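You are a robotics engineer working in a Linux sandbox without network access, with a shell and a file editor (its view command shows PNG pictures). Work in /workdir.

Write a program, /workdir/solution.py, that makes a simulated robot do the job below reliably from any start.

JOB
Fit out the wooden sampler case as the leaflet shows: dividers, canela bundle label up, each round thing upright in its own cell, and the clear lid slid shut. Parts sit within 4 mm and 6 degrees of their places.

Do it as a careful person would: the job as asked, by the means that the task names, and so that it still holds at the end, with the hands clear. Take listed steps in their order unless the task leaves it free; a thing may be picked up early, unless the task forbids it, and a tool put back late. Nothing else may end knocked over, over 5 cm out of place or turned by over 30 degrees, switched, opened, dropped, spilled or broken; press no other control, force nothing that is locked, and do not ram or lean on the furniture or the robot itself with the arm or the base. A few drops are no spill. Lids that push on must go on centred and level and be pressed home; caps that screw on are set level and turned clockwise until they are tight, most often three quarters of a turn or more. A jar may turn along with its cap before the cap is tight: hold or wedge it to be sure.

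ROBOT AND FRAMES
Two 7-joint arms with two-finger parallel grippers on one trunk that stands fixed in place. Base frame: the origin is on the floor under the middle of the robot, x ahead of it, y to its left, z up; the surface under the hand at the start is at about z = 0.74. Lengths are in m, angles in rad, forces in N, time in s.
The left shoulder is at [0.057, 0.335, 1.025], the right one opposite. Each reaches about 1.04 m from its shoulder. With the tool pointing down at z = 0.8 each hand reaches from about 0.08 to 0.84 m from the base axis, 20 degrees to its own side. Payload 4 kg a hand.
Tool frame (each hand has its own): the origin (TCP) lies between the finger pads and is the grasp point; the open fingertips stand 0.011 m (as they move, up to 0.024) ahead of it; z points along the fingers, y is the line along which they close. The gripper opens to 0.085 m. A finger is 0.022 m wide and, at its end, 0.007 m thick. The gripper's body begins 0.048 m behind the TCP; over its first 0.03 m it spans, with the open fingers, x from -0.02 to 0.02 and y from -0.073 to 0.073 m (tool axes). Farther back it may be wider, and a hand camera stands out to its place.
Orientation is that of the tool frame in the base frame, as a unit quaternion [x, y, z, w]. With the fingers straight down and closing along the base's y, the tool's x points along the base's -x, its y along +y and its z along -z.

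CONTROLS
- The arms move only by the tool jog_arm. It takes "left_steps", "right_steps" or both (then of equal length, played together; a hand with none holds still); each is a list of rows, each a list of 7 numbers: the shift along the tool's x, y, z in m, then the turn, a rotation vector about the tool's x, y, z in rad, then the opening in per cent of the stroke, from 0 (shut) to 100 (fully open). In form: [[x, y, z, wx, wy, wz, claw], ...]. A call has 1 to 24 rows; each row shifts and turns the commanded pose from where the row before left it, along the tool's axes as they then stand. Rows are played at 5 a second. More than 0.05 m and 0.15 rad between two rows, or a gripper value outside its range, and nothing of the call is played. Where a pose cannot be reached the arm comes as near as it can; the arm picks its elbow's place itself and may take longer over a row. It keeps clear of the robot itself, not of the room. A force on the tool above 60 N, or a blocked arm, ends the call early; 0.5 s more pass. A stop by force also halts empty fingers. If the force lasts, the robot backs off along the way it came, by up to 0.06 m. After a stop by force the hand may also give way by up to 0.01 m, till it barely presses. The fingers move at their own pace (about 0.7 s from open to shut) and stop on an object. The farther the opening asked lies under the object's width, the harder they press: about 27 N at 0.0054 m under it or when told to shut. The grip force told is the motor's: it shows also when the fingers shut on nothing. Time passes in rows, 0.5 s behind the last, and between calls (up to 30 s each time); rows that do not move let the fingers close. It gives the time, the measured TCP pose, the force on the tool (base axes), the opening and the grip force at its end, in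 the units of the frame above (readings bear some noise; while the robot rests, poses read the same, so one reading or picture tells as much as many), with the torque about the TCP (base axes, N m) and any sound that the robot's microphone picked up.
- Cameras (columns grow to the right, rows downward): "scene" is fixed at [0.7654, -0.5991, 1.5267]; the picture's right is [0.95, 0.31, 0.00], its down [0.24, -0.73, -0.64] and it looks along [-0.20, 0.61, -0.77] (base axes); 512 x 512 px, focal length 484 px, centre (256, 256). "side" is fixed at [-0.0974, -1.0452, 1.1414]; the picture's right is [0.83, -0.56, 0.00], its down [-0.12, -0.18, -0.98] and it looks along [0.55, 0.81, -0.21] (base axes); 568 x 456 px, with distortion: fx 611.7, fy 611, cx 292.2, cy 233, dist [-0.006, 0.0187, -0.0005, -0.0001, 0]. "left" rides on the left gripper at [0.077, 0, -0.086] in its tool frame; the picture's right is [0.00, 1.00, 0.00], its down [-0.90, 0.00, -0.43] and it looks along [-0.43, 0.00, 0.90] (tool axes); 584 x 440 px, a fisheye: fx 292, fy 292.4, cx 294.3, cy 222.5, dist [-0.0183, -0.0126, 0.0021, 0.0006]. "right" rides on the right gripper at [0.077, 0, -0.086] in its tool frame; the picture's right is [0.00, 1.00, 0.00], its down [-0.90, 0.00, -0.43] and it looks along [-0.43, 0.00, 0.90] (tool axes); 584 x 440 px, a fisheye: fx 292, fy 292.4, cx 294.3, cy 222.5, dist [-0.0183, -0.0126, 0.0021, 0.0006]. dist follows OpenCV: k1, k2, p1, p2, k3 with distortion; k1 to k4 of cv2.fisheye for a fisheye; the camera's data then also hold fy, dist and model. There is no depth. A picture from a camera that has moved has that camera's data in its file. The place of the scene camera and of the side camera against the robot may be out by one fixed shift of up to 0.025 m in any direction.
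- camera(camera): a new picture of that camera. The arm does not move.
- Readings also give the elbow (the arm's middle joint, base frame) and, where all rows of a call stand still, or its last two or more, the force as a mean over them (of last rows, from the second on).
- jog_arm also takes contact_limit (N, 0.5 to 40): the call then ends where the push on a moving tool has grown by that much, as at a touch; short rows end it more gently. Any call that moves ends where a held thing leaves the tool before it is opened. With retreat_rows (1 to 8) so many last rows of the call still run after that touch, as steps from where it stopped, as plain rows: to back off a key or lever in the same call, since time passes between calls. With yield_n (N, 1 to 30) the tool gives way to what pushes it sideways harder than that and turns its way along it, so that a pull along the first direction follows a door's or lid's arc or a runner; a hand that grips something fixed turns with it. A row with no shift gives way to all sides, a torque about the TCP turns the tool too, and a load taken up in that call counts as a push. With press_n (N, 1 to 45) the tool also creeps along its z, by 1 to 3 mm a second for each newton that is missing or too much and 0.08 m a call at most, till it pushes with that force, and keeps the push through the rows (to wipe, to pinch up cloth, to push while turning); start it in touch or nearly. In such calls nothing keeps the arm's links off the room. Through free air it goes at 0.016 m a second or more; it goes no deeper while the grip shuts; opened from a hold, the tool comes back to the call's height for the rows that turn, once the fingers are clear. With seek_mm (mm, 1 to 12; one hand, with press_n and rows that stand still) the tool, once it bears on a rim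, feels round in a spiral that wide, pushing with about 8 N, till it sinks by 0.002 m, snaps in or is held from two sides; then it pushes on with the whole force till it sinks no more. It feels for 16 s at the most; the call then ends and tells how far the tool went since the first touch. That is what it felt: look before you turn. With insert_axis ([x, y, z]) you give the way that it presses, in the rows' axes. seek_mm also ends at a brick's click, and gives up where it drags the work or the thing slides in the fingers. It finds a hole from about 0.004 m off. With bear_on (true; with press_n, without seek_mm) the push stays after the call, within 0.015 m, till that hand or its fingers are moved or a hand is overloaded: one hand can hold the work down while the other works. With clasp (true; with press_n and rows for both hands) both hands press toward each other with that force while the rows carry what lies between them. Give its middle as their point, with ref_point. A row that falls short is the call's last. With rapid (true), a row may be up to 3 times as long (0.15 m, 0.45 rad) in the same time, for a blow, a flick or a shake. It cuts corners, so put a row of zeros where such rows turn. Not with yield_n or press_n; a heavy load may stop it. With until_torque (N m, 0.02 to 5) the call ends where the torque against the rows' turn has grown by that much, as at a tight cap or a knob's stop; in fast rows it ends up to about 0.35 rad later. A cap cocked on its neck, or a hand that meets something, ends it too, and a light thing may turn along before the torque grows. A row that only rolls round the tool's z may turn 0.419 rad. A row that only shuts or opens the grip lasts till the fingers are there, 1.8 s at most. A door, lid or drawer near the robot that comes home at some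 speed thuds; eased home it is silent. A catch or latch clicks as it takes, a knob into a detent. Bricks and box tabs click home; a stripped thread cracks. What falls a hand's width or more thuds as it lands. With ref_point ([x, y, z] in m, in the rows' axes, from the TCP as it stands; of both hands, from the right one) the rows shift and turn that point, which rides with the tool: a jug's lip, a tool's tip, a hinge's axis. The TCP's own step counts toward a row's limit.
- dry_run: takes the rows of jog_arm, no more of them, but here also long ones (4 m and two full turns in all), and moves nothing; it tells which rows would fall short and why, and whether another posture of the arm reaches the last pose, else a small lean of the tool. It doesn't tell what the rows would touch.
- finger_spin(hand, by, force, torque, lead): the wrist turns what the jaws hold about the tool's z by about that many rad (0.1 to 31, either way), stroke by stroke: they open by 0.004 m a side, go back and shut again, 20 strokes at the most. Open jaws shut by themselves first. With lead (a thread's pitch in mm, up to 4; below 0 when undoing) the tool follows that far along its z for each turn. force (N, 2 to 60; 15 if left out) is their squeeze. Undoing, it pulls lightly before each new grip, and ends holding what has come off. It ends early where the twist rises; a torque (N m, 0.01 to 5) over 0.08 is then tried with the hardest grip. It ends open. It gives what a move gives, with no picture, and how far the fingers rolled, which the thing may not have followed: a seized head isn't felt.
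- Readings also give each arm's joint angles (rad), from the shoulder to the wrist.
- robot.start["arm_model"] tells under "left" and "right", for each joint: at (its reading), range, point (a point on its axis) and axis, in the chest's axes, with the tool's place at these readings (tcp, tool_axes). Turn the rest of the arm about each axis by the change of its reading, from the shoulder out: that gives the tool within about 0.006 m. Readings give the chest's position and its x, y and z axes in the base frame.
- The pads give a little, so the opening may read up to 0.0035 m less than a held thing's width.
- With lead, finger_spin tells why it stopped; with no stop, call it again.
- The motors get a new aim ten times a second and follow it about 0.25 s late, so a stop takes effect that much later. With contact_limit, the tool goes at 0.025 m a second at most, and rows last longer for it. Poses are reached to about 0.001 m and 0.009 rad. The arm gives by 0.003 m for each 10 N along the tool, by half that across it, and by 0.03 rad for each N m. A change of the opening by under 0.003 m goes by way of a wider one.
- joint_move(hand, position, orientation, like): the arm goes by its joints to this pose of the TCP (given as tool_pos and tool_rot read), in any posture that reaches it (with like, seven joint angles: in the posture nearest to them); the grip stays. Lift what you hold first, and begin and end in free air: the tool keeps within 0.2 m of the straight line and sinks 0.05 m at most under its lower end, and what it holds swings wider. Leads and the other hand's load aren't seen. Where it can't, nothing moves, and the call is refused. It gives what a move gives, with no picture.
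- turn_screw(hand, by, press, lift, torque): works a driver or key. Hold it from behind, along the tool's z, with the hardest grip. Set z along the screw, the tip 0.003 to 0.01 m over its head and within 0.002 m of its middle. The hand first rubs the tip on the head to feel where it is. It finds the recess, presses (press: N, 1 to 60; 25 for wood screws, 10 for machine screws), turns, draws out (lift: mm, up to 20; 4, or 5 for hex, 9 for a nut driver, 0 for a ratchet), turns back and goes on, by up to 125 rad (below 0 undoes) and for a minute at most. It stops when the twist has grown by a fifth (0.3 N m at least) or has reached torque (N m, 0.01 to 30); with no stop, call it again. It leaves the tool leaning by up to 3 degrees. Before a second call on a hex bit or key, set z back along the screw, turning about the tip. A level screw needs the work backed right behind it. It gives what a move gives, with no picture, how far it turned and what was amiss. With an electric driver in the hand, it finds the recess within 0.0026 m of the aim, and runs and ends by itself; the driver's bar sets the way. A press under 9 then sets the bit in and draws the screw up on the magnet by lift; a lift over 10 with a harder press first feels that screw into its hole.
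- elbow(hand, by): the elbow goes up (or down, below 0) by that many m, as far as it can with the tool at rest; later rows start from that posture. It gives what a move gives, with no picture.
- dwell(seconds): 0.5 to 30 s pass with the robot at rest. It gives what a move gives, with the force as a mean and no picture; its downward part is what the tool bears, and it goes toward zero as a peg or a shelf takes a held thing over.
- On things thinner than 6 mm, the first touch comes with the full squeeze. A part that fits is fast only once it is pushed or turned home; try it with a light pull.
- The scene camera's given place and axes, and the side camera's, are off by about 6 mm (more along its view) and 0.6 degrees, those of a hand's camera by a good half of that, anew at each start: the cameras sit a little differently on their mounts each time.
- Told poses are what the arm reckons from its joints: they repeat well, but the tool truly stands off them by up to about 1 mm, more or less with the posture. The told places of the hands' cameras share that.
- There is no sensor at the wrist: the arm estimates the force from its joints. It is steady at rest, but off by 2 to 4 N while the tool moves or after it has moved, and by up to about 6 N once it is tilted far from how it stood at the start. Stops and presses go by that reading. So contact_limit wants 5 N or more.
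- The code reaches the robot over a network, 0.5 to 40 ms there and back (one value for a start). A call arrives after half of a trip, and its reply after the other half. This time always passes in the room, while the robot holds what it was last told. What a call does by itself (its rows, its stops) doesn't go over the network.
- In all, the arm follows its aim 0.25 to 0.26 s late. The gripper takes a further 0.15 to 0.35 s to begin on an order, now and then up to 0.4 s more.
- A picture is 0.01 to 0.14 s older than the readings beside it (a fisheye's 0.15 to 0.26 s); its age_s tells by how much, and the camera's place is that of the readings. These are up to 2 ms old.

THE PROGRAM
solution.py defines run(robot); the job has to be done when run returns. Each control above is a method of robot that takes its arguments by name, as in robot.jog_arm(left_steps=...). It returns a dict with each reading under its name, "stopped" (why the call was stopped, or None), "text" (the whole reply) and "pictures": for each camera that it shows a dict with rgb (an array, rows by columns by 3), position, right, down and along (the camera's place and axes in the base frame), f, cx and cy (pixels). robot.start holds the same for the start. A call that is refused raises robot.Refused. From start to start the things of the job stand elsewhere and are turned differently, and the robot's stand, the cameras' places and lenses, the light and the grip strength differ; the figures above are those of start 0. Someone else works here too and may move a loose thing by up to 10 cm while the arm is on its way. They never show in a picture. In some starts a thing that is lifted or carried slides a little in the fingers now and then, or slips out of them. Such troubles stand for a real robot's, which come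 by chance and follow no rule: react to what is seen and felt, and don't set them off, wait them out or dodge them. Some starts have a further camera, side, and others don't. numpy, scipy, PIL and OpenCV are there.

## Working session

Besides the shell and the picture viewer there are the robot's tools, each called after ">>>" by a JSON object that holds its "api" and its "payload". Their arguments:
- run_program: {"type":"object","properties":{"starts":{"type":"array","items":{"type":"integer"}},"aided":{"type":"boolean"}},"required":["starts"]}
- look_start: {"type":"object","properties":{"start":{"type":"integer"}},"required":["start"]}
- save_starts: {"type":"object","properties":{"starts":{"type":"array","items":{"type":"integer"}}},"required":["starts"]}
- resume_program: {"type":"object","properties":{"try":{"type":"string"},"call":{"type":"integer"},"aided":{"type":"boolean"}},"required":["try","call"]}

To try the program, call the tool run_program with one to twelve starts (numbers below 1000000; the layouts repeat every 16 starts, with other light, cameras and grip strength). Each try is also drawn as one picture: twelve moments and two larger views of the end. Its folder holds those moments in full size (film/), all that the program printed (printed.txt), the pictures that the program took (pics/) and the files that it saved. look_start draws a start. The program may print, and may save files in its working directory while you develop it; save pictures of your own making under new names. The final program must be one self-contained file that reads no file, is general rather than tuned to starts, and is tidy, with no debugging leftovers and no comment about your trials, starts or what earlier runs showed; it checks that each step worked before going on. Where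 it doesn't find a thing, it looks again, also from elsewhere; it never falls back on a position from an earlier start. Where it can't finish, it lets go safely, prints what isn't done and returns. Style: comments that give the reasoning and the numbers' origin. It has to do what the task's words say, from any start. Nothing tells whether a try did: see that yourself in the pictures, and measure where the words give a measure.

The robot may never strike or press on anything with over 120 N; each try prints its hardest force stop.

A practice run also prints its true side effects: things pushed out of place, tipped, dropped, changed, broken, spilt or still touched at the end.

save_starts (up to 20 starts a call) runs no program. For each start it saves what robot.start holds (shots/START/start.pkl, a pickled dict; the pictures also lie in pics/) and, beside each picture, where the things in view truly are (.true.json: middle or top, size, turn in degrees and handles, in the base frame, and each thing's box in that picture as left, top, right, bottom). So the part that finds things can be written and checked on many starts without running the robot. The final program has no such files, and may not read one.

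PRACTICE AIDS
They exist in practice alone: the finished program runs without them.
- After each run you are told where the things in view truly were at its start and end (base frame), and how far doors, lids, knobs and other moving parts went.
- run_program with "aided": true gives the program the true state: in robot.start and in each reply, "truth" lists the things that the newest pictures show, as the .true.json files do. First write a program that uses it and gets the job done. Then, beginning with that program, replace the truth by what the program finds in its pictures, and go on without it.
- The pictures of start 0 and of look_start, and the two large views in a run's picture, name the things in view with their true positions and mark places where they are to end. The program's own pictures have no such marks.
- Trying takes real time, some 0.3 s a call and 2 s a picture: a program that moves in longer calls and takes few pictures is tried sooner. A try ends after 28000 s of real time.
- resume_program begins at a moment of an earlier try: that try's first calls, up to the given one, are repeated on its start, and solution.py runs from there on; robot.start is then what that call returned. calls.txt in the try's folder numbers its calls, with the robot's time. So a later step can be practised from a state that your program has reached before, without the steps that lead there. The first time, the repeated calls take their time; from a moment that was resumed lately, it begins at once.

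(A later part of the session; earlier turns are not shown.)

```bash
cd /workdir; wc -l src/*.py; cat src/f_job.py
```

```text
   162 src/a_geometry.py
   196 src/b_camera.py
   189 src/b_fit.py
   328 src/c_arm.py
   366 src/d_things.py
   328 src/e_plan.py
   643 src/f_job.py
  2212 total


# ---------------------------------------------------------------- the job

class Job:
    def __init__(self, robot):
        self.robot, self.room = robot, Room()
        self.right, self.left = self.room.arms = [Arm(robot, side, self.room) for side in ('right', 'left')]
        self.busy = self.right      # the arm that is at work
        self.surveys = 0
        self.failed_pinches = []

    # ------------------------------------------------------------ looking

    def park(self, arm):
        if np.linalg.norm(arm.lack(arm.berth)[:3]) > 0.02:
            arm.travel(arm.berth)

    def engage(self, arm):
        self.park(arm.other)
        self.busy = arm
        return arm

    def survey(self):
        """Pictures of the whole table from 0.3 m above it, each time from other places."""
        back, aside = ((0, 0), (0.08, -0.06), (0.04, 0.05))[self.surveys % 3]
        self.surveys += 1
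        views = []
        for arm, x, y, azimuth in ((self.right, 0.56, -0.2, 90), (self.left, 0.56, 0.28, -90),
                                   (self.left, 0.55, 0.28, 0), (self.right, 0.58, -0.05, 0)):
            # At first both hands may stay out, each on its own side.
            if len(views) == 3 or arm.other.tool[1, 3] * np.sign(y) > -0.14:
                self.engage(arm)
            arm.travel(hand_pose((x - back, y + aside, 1.05), azimuth * DEG), claw=STROKE)
            arm.straighten()
            arm.run([], rest=2)
            views.append(arm.look())
        return views

    def vantage(self, target, offsets, arms=None):
        """A picture of a point from one of the offsets, or as near to one as a camera can come."""
        arms = [arm for arm in self.room.arms if arm.load] or arms or self.room.arms
        options = []
        for arm, offset, (back, up), azimuth, tilt in itertools.product(
                arms, offsets, ((0, 0), (0.05, 0.02), (0.1, 0.05), (0.2, 0.05)), np.radians(range(0, 360, 30)), np.radians([0, 20])):
            eye = target + offset + up * UP + back * unit(np.r_[(0.5, 0) - target[:2], 0])
            T = hand_pose(eye, azimuth, tilt) @ pose(-CAMERA[:3, 3])
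            astray = np.arccos(unit(target - eye) @ (T @ CAMERA)[:3, 2])
            options.append((3 * astray ** 2 + 20 * back + 2 * tilt + 0.5 * np.linalg.norm(arm.lack(T)[:3]) + arm.strain(T), arm, T))
        for cost, arm, T in sorted(options, key=lambda option: option[0]):
            if cost < np.inf and burden(arm, T, STROKE, arm.load) < 1.5 and arm.posture(T) is not None:
                self.engage(arm).travel(T, claw=None if arm.load else STROKE)
                return arm.look()
        raise Setback('no camera can get there')

    def seek(self, thing, views):
        """The pose of a thing that stands on the table; if the views don't show it, others are taken."""
        for _ in range(3):
            T = self.room.find(thing, views)
            if T is not None:
                return T
            views = [self.vantage(thing.centre, [(0, 0, 0.3)])] if self.right.load or self.left.load else self.survey()
        raise Setback(f'the {thing.name} is nowhere to be seen')

    def take_stock(self):
        room = self.room
        views = [arm.look() for arm in room.arms] + self.survey()
        room.map_table(views)
        group = [views, self.seek(room.case, views)]
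        calibrate([group], room.arms)
        room.case.pose = group[1]
        room.map_table(views)
        room.leaflet.pose = room.find_leaflet(views)
        room.put(room.holder, self.seek(room.holder, views))
        for part in (*room.pots, room.bundle, room.lid):
            T = room.find(part, views)
            part.pose, part.lost = (room.case.pose, True) if T is None else (T, False)
        room.lid.pose = room.face_lid(views, room.lid.pose, None)
        self.study_case(group)

    def study_case(self, group):
        """Close pictures by both hands: they tell the case's front from its back and calibrate the cameras."""
        room, case, ways = self.room, self.room.case, []
        for arm in room.arms:
            views = [self.vantage(case.centre, [(0, 0, 0.19) + side * case.pose[:3, 1] for side in (-0.06, 0.06)], [arm])]
            self.watch(case, views[0])
            ways.append([(views, *room.refit(case, views, case.pose @ pose(turn=a * UP), case.slack(8 * MM, 3 * DEG)))
                         for a in (0, np.pi)])
        print('case', np.round([[f[2] for f in w] for w in ways], 2).tolist())
        groups = [[views, T] for views, T, _ in max(zip(*ways), key=lambda fits: sum(f[2] for f in fits))]
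        group[1] = nearest(group[1], groups[0][1], np.pi)
        print('misfit %.3f' % calibrate([group, *groups], room.arms))
        case.pose = groups[-1][1]

    def watch(self, thing, view):
        """Note where a thing stands now. Returns how far that is from where it was thought to be."""
        room = self.room
        # Against the case's wood, a part's edges are fainter than against the mat. The holder, when
        # it stands one slot off, still agrees to 0.6.
        least = 0.45 if thing in room.inside(room.case) else 0.72 if thing is room.holder else 0.6
        T, agree = room.follow(thing, [view])
        note('watch', thing, T, agree)
        if agree < least:
            T = room.find(thing, [view], sure=True) if thing.face and least > 0.5 else None
            if T is None:
                raise Setback(f'the {thing.name} is not where it was', lost=thing)
        moved = np.linalg.norm(apply(T, thing.shape.skin) - apply(thing.pose, thing.shape.skin), axis=1).max()
        room.put(thing, T)
        return moved

    def check_load(self, arm, view):
        """Measure whether the load has slid along the pads. Returns how far."""
        part = arm.load
        if arm.opening < arm.width - 4 * MM:
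            raise Setback(f'the {part.name} sits badly in the fingers')
        seen = part.pose @ arm.bias
        still = fit([view], part.look, seen, freedoms(x=0.3 * MM, z=0.3 * MM), part.colour)[1]
        T, agree = fit([view], part.look, seen, freedoms(x=4 * MM, z=11 * MM), part.colour)
        T = T @ inv(arm.bias)
        note('load%.2f' % still, part, T, agree)
        slid = np.linalg.norm(T[:3, 3] - part.pose[:3, 3])
        # The camera sees a divider edge-on, which tells too little; that one is checked by touch.
        if slid < 2.5 * MM or agree < still + 0.1 or part in self.room.dividers:
            return 0.0
        part.pose, arm.grasp = T, inv(arm.tool) @ T
        return slid

    def locate(self, part):
        """Find a part that has fallen or was moved, whichever way it lies."""
        room = self.room
        views = [self.vantage(part.centre * (1, 1, 0) + TABLE * UP, [(0, 0, 0.28)])]
        for thing in (room.case, room.holder):
            if np.linalg.norm((thing.centre - part.centre)[:2]) < 0.15:
                self.watch(thing, views[0])
        last = part.pose
        if part.upright and last[2, 3] < TABLE + 9 * MM:
            T, agree = room.follow(part, views)
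            note('still', part, T, agree)
            if agree > 0.7:
                part.pose, part.lost = T, False
                return
        for reach, standing in ((0.22, False), (0.22, True), (2.0, True), (2.0, False)):
            views = self.survey() if reach > 1 and standing else views
            part.pose = last
            T = part.face and room.find(part, views) if standing else room.trace(part, views, reach, sure=False)
            if T is not None:
                part.pose = T
                T = self.examine(part, views[:reach < 1])
            if T is not None:
                part.pose, part.lost = room.face_lid(views, T, yaw_of(last)) if part is room.lid else T, False
                note('located', part, part.pose, 0)
                return
        part.pose = last
        raise Setback(f'the {part.name} is nowhere to be seen')

    def examine(self, part, views):
        """The pose of a part that was glimpsed, from slanting views of a pot's ends or a long part's sides."""
        room, seen = self.room, []
        for _ in range(3):
            axis = np.cross(part.pose[:3, 0], UP) if part.period else part.pose[:3, 2] * (1, 1, 0)
            axis = unit(axis) if np.linalg.norm(axis) > 0.5 else np.array([0., 1., 0.])
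            if any(abs(axis @ other) > 0.75 for other in seen):
                break
            seen.append(axis)
            views = views + [self.vantage(part.centre, [side * axis + 0.16 * UP]) for side in (0.12, -0.12)]
            T = room.trace(part, views, part.body.radius + 0.03, sure=True)
            if T is None:
                return None
            part.pose = T
        part.pose = room.rested(part, room.right_way_up(part, views, part.pose))
        return room.follow(part, views, 4 * MM, 2 * DEG)[0] if part.upright else part.pose

    def verify(self, part, view):
        """Measure where a part stands in the case; if it seems out of place, a look from straight above decides."""
        for again in (False, True):
            view = self.vantage(part.centre, [(0, 0, 0.17)]) if again else view
            self.watch(self.room.case, view)
            self.watch(part, view)
            if self.room.in_place(part):
                return
        part.fitted = False
        raise Setback(f'the {part.name} is not in its place')

    def review(self):
        """Look once more at all that is in the case."""
        case = self.room.case
        view = self.vantage(case.centre, [(0, 0, 0.2) + side * case.pose[:3, 1] for side in (-0.05, 0.05)])
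        for part in self.room.parts[:-1]:
            self.verify(part, view)

    # ------------------------------------------------------------ taking and setting down

    def seize(self, arm, part, grip, width):
        arm.grip(0)
        if not max(width - 4 * MM, EMPTY) < arm.opening < width + 2 * MM:
            raise Setback(f'the {part.name} is not in the fingers', lost=part)
        # The pads centre the part and square it; along them it stays where it stood.
        arm.load, arm.width, arm.grasp = part, width, inv(grip)
        arm.grasp[[0, 2], 3] = (inv(arm.tool) @ part.pose)[[0, 2], 3]
        part.pose = arm.tool @ arm.grasp

    def take(self, part, placing=True):
        """Take hold of a part that stands upright. Returns the way that was chosen."""
        room, hold = self.room, part.hold
        for _ in range(4):
            way = choose(room, part, placing)
            if way is None:
                raise Setback(f'no hand can reach the {part.name}')
            arm = self.engage(way.arm)
            arm.travel(lifted(way.pick(part), hold.depth + 25 * MM), claw=hold.width + SPARE)
            view = arm.look()
            # One divider looks like the next, so it is the holder that tells which is which.
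            if part in room.inside(room.holder) and self.watch(room.holder, view) > 10 * MM:
                continue
            if self.watch(part, view) < 10 * MM:
                break
        else:
            raise Setback(f'the {part.name} does not hold still', lost=part)
        goal = way.pick(part)
        arm.settle(lifted(goal, hold.depth + 4 * MM))
        if arm.descend(goal) > 2 * MM:
            raise Setback(f'the fingers met something above the {part.name}', lost=part)
        self.seize(arm, part, way.grip, hold.width)
        return way

    def fetch(self, part, placing=True):
        """Take a part and lift it; a picture notes how it sits in the fingers, for later comparison."""
        way = self.take(part, placing)
        arm = way.arm
        seen, agree = fit([arm.look()], part.look, part.pose, freedoms(x=2 * MM, z=2 * MM), part.colour)
        note('bias', part, seen, agree)
        arm.bias = inv(part.pose) @ seen
        arm.rise(20 * MM)
        return way

    def over(self, arm, spot, foot):
        """The tool pose that holds the load over a spot in the case's frame, its foot so high over the table."""
        return lifted(self.room.case.pose @ spot, foot - spot[2, 3]) @ inv(arm.grasp)

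    def steady(self, arm):
        """Whether a picture finds the case and the load where they were thought to be."""
        view = arm.look()
        return self.watch(self.room.case, view) + self.check_load(arm, view) < 3 * MM

    def carry(self, arm, spot):
        """Bring the load over a spot, 19 mm above the case's rim."""
        for _ in range(4):
            arm.travel(self.over(arm, spot, 75 * MM))
            if self.steady(arm):
                break
        goal = self.over(arm, spot, spot[2, 3])
        if arm.strain(goal) == np.inf or self.room.clearance(apply(goal, WRIST.skin), arm.load) < 5 * MM:
            raise Setback('the case is no longer within easy reach')
        arm.settle(self.over(arm, spot, 75 * MM))

    def sink(self, arm, spot, foot):
        if arm.descend(self.over(arm, spot, foot)) > 2 * MM:
            raise Setback(f'the {arm.load.name} met something on its way into the case')

    def hover(self, arm, spot, foot):
        """Lower the load to just above where it goes in, and aim anew from close by."""
        self.sink(arm, spot, foot)
        for _ in range(3):
            arm.settle(self.over(arm, spot, foot))
            if self.steady(arm):
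                return arm.settle(self.over(arm, spot, foot))
            if np.linalg.norm(arm.lack(self.over(arm, spot, foot))[:2]) > 8 * MM:
                break
        raise Setback(f'the case or the {arm.load.name} does not hold still')

    def let_go(self, arm, T, spare=2.5 * MM):
        part, arm.load = arm.load, None
        part.pose = T
        arm.grip(arm.width + spare)

    def withdraw(self, arm):
        arm.move(arm.above(arm.aim, 0.065), rest=2, pace=0.3)

    def put_down(self, arm, path=()):
        """Set the load on a free place of the mat, as near to upright as the grip allows."""
        part, spot = arm.load, free_spot(arm, path)
        arm.travel(lifted(spot, 25 * MM) @ inv(arm.grasp))
        arm.settle(lifted(spot, 25 * MM) @ inv(arm.grasp))
        arm.descend(lifted(spot, -10 * MM) @ inv(arm.grasp), limit=6, pace=0.05)
        self.let_go(arm, spot, SPARE)
        part.lost = not part.upright
        arm.move(arm.aim @ pose((0, 0, -40 * MM)), pace=0.3)
        self.withdraw(arm)

    def rub(self, arm, down, radius):
        """Circle the hand, pressed down by so much, so that what it bears on finds its notch."""
        base = arm.aim
        ring = [pose((r * np.cos(a), r * np.sin(a), -down)) @ base
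                for a, r in zip(np.arange(20) * np.pi / 4, np.minimum(np.linspace(0.5, 1.5, 20), 1) * radius)]
        arm.run([*ring, lifted(base, -down), base])

    def bed(self, arm, goal):
        """Press down to the goal, rubbing where it sticks. Returns whether the tool got there."""
< truncated lines 308-342 >
...- the steps of the leaflet

    def set_bundle(self, way):
        """The fingers need room behind the bundle, so it is set down short and pushed to the back."""
        arm = way.arm
        self.lower(way)
        # It has 2.5 mm of play toward the ribs at each end; a touch of both centres it, as the case gives way.
        middle = arm.aim
        for shift in (3 * MM, -3 * MM, 0):
            arm.move(pose(shift * self.room.case.pose[:3, 0]) @ middle, rest=1, pace=0.05)
        self.let_go(arm, self.room.case.pose @ way.spot)
        self.withdraw(arm)
        self.push_bundle()

    def push_bundle(self):
        case, bundle = self.room.case, self.room.bundle
        arm, end = best_push(self.room)
        start = pose((0, -22 * MM, 0)) @ end
        self.engage(arm).travel(lifted(case.pose @ start, 0.055), claw=STROKE)
        if self.watch(case, arm.look()) > 10 * MM:
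            raise Setback('the case has been moved')
        arm.settle(lifted(case.pose @ start, 0.055))
        if arm.descend(case.pose @ start) > 2 * MM:
            raise Setback('the fingers met something in front of the bundle', lost=bundle)
        arm.move(arm.onward(arm.lack(case.pose @ end)), pace=0.05, rest=1)
        arm.move(pose(-5 * MM * case.pose[:3, 1]) @ arm.aim)
        bundle.pose = nearest(case.pose @ bundle.place, bundle.pose, np.pi)

    def set_long(self, way):
        """It is only 1 mm shorter than the case is wide, so it goes in askew and centres itself as it is squared."""
        arm, spot, part = way.arm, way.spot, way.arm.load
        askew = min((spot @ pose(turn=a * DEG * UP) for a in (15, -15)),
                    key=lambda T: burden(arm, self.over(arm, T, 43 * MM), arm.width, part))
        self.carry(arm, askew)
        self.sink(arm, askew, 43 * MM)        # 3 mm above the bundle, 3 mm below the groove
        arm.move(arm.onward(arm.lack(self.over(arm, spot, 43 * MM)) * (0, 0, 0, 0, 0, 1)), pace=0.25)
        self.hover(arm, spot, 31 * MM)
        if spot[2, 3] < RIB_TOP:
            return self.seat(way)
        # There is no room for a finger between it and the bundle: it slides down between the pads.
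        self.let_go(arm, lifted(self.room.case.pose @ spot, FLOOR - spot[2, 3]))
        self.rub(arm, 0, 2.5 * MM)
        self.withdraw(arm)
        self.tamp(part)

    def set_short(self, way):
        """It has 1 mm of play between the front wall and the plain divider, so it goes down along the wall."""
        clear = pose((0, 4 * MM, 0)) @ way.spot
        self.carry(way.arm, clear)
        self.hover(way.arm, clear, 34 * MM)
        way.arm.settle(self.over(way.arm, pose((0, -1 * MM, 0)) @ way.spot, 34 * MM), pace=0.05)
        self.seat(way)

    def lower(self, way):
        arm, spot = way.arm, way.spot
        self.carry(arm, spot)
        self.hover(arm, spot, 33 * MM)
        # A part that has slid down in the fingers meets the floor early, which does no harm.
        if arm.descend(self.over(arm, spot, spot[2, 3])) > 12 * MM:
            raise Setback(f'the {arm.load.name} met something on its way down')

    def set_pot(self, way):
        self.lower(way)
        self.let_go(way.arm, lifted(self.room.case.pose @ way.spot, FLOOR - way.spot[2, 3]))

    def set_lid(self, way):
        """The plate has 3 mm of play between the cheeks: one edge goes in first, and guides the other."""
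        arm, spot = way.arm, way.spot

        def tool(side, outward, roll, height):
            edge = pose((side * 96 * MM, 0, 0))
            T = spot @ pose((side * outward, 0, height)) @ edge @ pose(turn=(0, side * roll, 0)) @ inv(edge)
            return self.over(arm, T, T[2, 3])

        # Near its shut place the camera has the whole case in view.
        self.carry(arm, pose((0, 0.8 * LID_TRAVEL, 0)) @ spot)
        side = min((1, -1), key=lambda side: arm.strain(tool(side, 0, 4 * DEG, 0.06)))
        arm.move(tool(side, -3 * MM, 4 * DEG, 18 * MM), rest=2, pace=0.5)
        self.check_load(arm, arm.look())
        arm.settle(tool(side, -3 * MM, 4 * DEG, 18 * MM))
        if arm.descend(tool(side, -3 * MM, 4 * DEG, 1.5 * MM)) > 2 * MM:
            raise Setback('the lid met something above the ledge')
        arm.settle(tool(side, 2.5 * MM, 4 * DEG, 1.5 * MM), pace=0.1)
        arm.move(arm.onward(arm.lack(tool(side, 2.5 * MM, 0, 1.5 * MM))), rest=1, pace=0.1)
        self.check_load(arm, arm.look())
        self.slide_lid(arm)

    def slide_lid(self, arm):
        """Slide the lid home from wherever it lies on the ledge."""
        room, case, lid = self.room, self.room.case, self.room.lid

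        def gap():
            return room.misplacement(lid)[1]

        # Held by its grooves alone it would bind, so it is carried until over half of it is in.
        while gap() > 60 * MM:
            arm.settle(self.over(arm, pose((0, -gap(), 0)) @ lid.place, LEDGE), pace=0.1)
            short, view = arm.press(case.pose[:3, 1] * 30 * MM), arm.look()
            note('pushed', lid, lid.pose, short / MM)
            self.check_load(arm, view)
            if short + self.watch(case, view) > 10 * MM:
                arm.move(pose(case.pose[:3, 1] * (gap() - LID_TRAVEL - 5 * MM)) @ arm.aim, pace=0.15)
                raise Setback('the lid has jammed')
        # One pad pushes it the rest of the way; once it is shut, the case slides along.
        self.let_go(arm, lid.pose, 3 * MM)
        arm.press(case.pose[:3, 1] * (gap() + 4 * MM))
        lid.pose = case.pose @ lid.place
        arm.move(pose(case.pose[:3, 1] * -1.5 * MM) @ arm.aim)

    # ------------------------------------------------------------ moving the case

    def drag_case(self, end):
        """One pull by the rim; the case stays on the table, so nothing in it can fall."""
        room, case = self.room, self.room.case
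        plan = best_drag(room, end)
        if plan is None:
            raise Setback('no hand can move the case')
        arm, grip = plan
        self.engage(arm).travel(lifted(case.pose @ grip, 45 * MM), claw=9 * MM + SPARE)
        arm.straighten()
        arm.run([], rest=2)
        if self.watch(case, arm.look()) > 15 * MM:
            raise Setback('the case has been moved')
        arm.settle(lifted(case.pose @ grip, 16 * MM))
        if arm.descend(case.pose @ grip) > 2 * MM:
            raise Setback('the fingers met something above the rim of the case', lost=case)
        arm.grip(0)
        # The path is that of a hand over the case's middle, so that the case turns on the spot.
        held, pivot = inv(case.pose) @ arm.aim, hand_pose((0, 0, 0), 0)
        stop = arm.play([T @ inv(pivot) @ held for T in glide(case.pose @ pivot, end @ pivot, pace=0.2)], rest=1)
        note('dragged', case, end, arm.opening / MM)
        end = arm.tool @ inv(held) if stop else end
        room.put(case, flat(*end[:2, 3], yaw_of(end)))
        arm.grip(9 * MM + SPARE)
        arm.rise(45 * MM, rest=2)
        self.watch(case, arm.look())

    def move_case(self, site):
        """Shift the case to the site, then turn it there, a quarter turn at most for each grip."""
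        case = self.room.case
        path = between(case.pose, site)
        for pot in in_the_way(self.room, path):
            self.put_down(self.fetch(pot, placing=False).arm, path)
        for _ in range(8):
            turn = wrap(yaw_of(site) - yaw_of(case.pose))
            if np.linalg.norm(site[:2, 3] - case.pose[:2, 3]) > 12 * MM:
                self.drag_case(flat(*site[:2, 3], yaw_of(case.pose)))
            elif abs(turn) > 6 * DEG:
                self.drag_case(flat(*site[:2, 3], yaw_of(case.pose) + turn / np.ceil(abs(turn) / (95 * DEG))))
            else:
                return

    # ------------------------------------------------------------ mishaps

    def rake(self, part, shift):
        """Shift a part by pressing the shut fingertips on its top."""
        top = part.centre + part.body.depth(part.body.middle, part.pose[2, :3]) * UP
        arm, T = self.reach_over(part, top, shift)
        part.lost = True
        arm.descend(lifted(T, -6 * MM), limit=5, pace=0.05)
        arm.play([arm.aim] * 4 + glide(arm.aim, pose(shift) @ arm.aim, pace=0.05), rest=1, press_n=8)
        arm.aim = arm.tool
        part.pose = pose(shift) @ part.pose
        self.withdraw(arm)

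    def hand_over(self, giver):
        """Pass a long part to the other hand, which turns it by a quarter. Returns the arm that holds it."""
        part, taker = giver.load, giver.other
        meeting = best_meeting(giver) if can_pass(giver, inv(giver.grasp)) else None
        if meeting is None:
            return giver
        T, grip, width = meeting
        giver.travel(T @ inv(giver.grasp))
        goal = part.pose @ grip
        taker.travel(goal @ pose((0, 0, -STANDOFF)), claw=width + 2 * SPARE)
        try:
            taker.settle(goal @ pose((0, 0, -40 * MM)))
            giver.run([], rest=1)
            if taker.press(taker.lack(goal)[:3]) > 3 * MM:
                raise Setback(f'the hands met over the {part.name}')
            self.seize(taker, part, grip, width)
            self.let_go(giver, part.pose, SPARE)
        finally:
            free = giver if taker.load else taker
            free.move(free.aim @ pose((0, 0, -STANDOFF)), claw=free.opening + SPARE * (free is taker), pace=0.5)
        return self.engage(taker)

    def rescue(self, part):
        """Pinch a part as it lies and set it on the mat, nearer to upright; or else make room for that."""
        pinch = best_pinch(self.room, part, self.failed_pinches)
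        if pinch is None:
            return self.rake(part, best_shift(self.room, part))
        arm, grip, width, lean, spare = pinch
        goal = leaning(part.pose @ grip, lean, width)
        print('  pinch', arm.side, 'w%.0f lean %.0f spare %.0f' % (width / MM, lean / DEG, spare / MM), np.round(grip[:3, 2], 2), np.round(apply(grip, (0, 0, fingertip(width))) / MM))
        self.failed_pinches.append(goal)
        self.engage(arm).travel(goal @ pose((0, 0, -45 * MM)), claw=width + spare)
        arm.settle(goal @ pose((0, 0, -45 * MM)))
        # A board that lies flat is so low that the tips must feel for what it lies on.
        beyond = 3 * MM * (apply(goal, (0, 0, fingertip(width)))[2] < apply(part.pose, part.body.skin)[:, 2].min() + 2 * MM)
        if arm.press(arm.lack(goal)[:3] + beyond * goal[:3, 2], limit=6, pace=0.07) > beyond + 3 * MM:
            raise Setback(f'the fingers met something at the {part.name}', lost=part)
        self.seize(arm, part, grip, width)
        arm.rise(25 * MM, rest=1)
        self.failed_pinches.pop()
        if part.period and best_rest(part, grip, width)[0]:
            arm = self.hand_over(arm)
        self.put_down(arm)

    def recover(self):
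        """Free the hands, and find all that is lost."""
        room = self.room
        for arm in room.arms:
            if not arm.load and arm.claw < arm.opening - EMPTY:
                arm.grip(arm.opening + 5 * MM)
            if not np.allclose(arm.above(arm.aim, 0.06), arm.aim):
                self.withdraw(arm)
        for thing in (room.case, room.holder):
            if thing.lost:
                room.put(thing, self.seek(thing, [self.vantage(thing.centre, [(0, 0, 0.28)])]))
                thing.lost = False
        for arm in room.arms:
            if arm.load:
                self.put_down(arm)
        for part in room.parts:
            if part.lost:
                self.locate(part)

    # ------------------------------------------------------------ the whole

    def install(self, part):
        """Take an upright part to its place, and look where it has come to stand."""
        room = self.room
        if part is room.lid and room.in_grooves():
            self.slide_lid(self.take(part).arm)
        else:
            if part is room.lid:
                self.review()
            way = choose(room, part)
            if way is None or way.cost > COMFORT:
                site = better_site(room, part, way.cost if way else np.inf)
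                print(part.name, way and round(way.cost, 1), 'site', site is not None and np.round([*site[:2, 3], yaw_of(site) / DEG], 2))
                if site is not None:
                    self.move_case(site)
            step = (self.set_bundle if part is room.bundle else self.set_lid if part is room.lid else
                    self.set_pot if part in room.pots else self.set_long if part in room.dividers[:2] else self.set_short)
            step(self.fetch(part))
        self.withdraw(self.busy)
        self.verify(part, self.busy.look())

    def advance(self, part):
        """Whatever brings a part nearer to its place, from how it lies now."""
        room, off = self.room, self.room.misplacement(part)
        if room.in_place(part):
            part.fitted = True
        elif part in (room.bundle, *room.pots) and part.upright and room.in_place(part, 19 * MM) and abs(off[2]) < 2 * MM:
            shift = part.pose[:3, :3] @ off[:3]
            if part is room.bundle and shift @ room.case.pose[:3, 1] > 2 * MM:
                self.push_bundle()
                part.lost = True
            else:
                self.rake(part, shift)
        elif part is room.lid and room.in_grooves() or part.upright and choose(room, part, placing=False):
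            self.install(part)
        else:
            self.rescue(part)

    def attempt(self, action, *arguments):
        """Returns whether the action went through."""
        try:
            action(*arguments)
        except (Setback, self.robot.Refused) as trouble:
            print(f'Setback: {trouble}.', len(REC.log))
            return False
        return True

    def work(self):
        if not any(self.attempt(self.take_stock) for _ in range(3)):
            return
        # A part takes two rounds if all goes well, and up to about eight after a bad fall.
        rounds = dict.fromkeys(self.room.parts, 16)
        while True:
            part = next((part for part in self.room.parts if not part.fitted), None)
            if part is None or not rounds[part]:
                return
            rounds[part] -= 1
            if self.attempt(self.recover):
                self.attempt(self.advance, part)

    def leave(self, arm):
        """Set down what the hand still holds, and take it out of the way."""
        if arm.load and not self.attempt(self.put_down, arm) and arm.load:
            arm.press(-0.3 * UP)
            self.let_go(arm, arm.load.pose, SPARE)
        elif arm.claw < arm.opening - EMPTY:
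            arm.grip(arm.opening + 5 * MM)
        self.withdraw(arm)
        self.park(arm)


def note(what, thing, T, value):
    pass


def run(robot):
    job = Job(robot)
    job.work()
    for arm in sorted(job.room.arms, key=lambda arm: not arm.load):
        job.attempt(job.leave, arm)
    undone = [part.name for part in job.room.parts if not part.fitted]
    print('Not in place: ' + ', '.join(undone) + '.' if undone else 'The case is fitted out and shut.')
```

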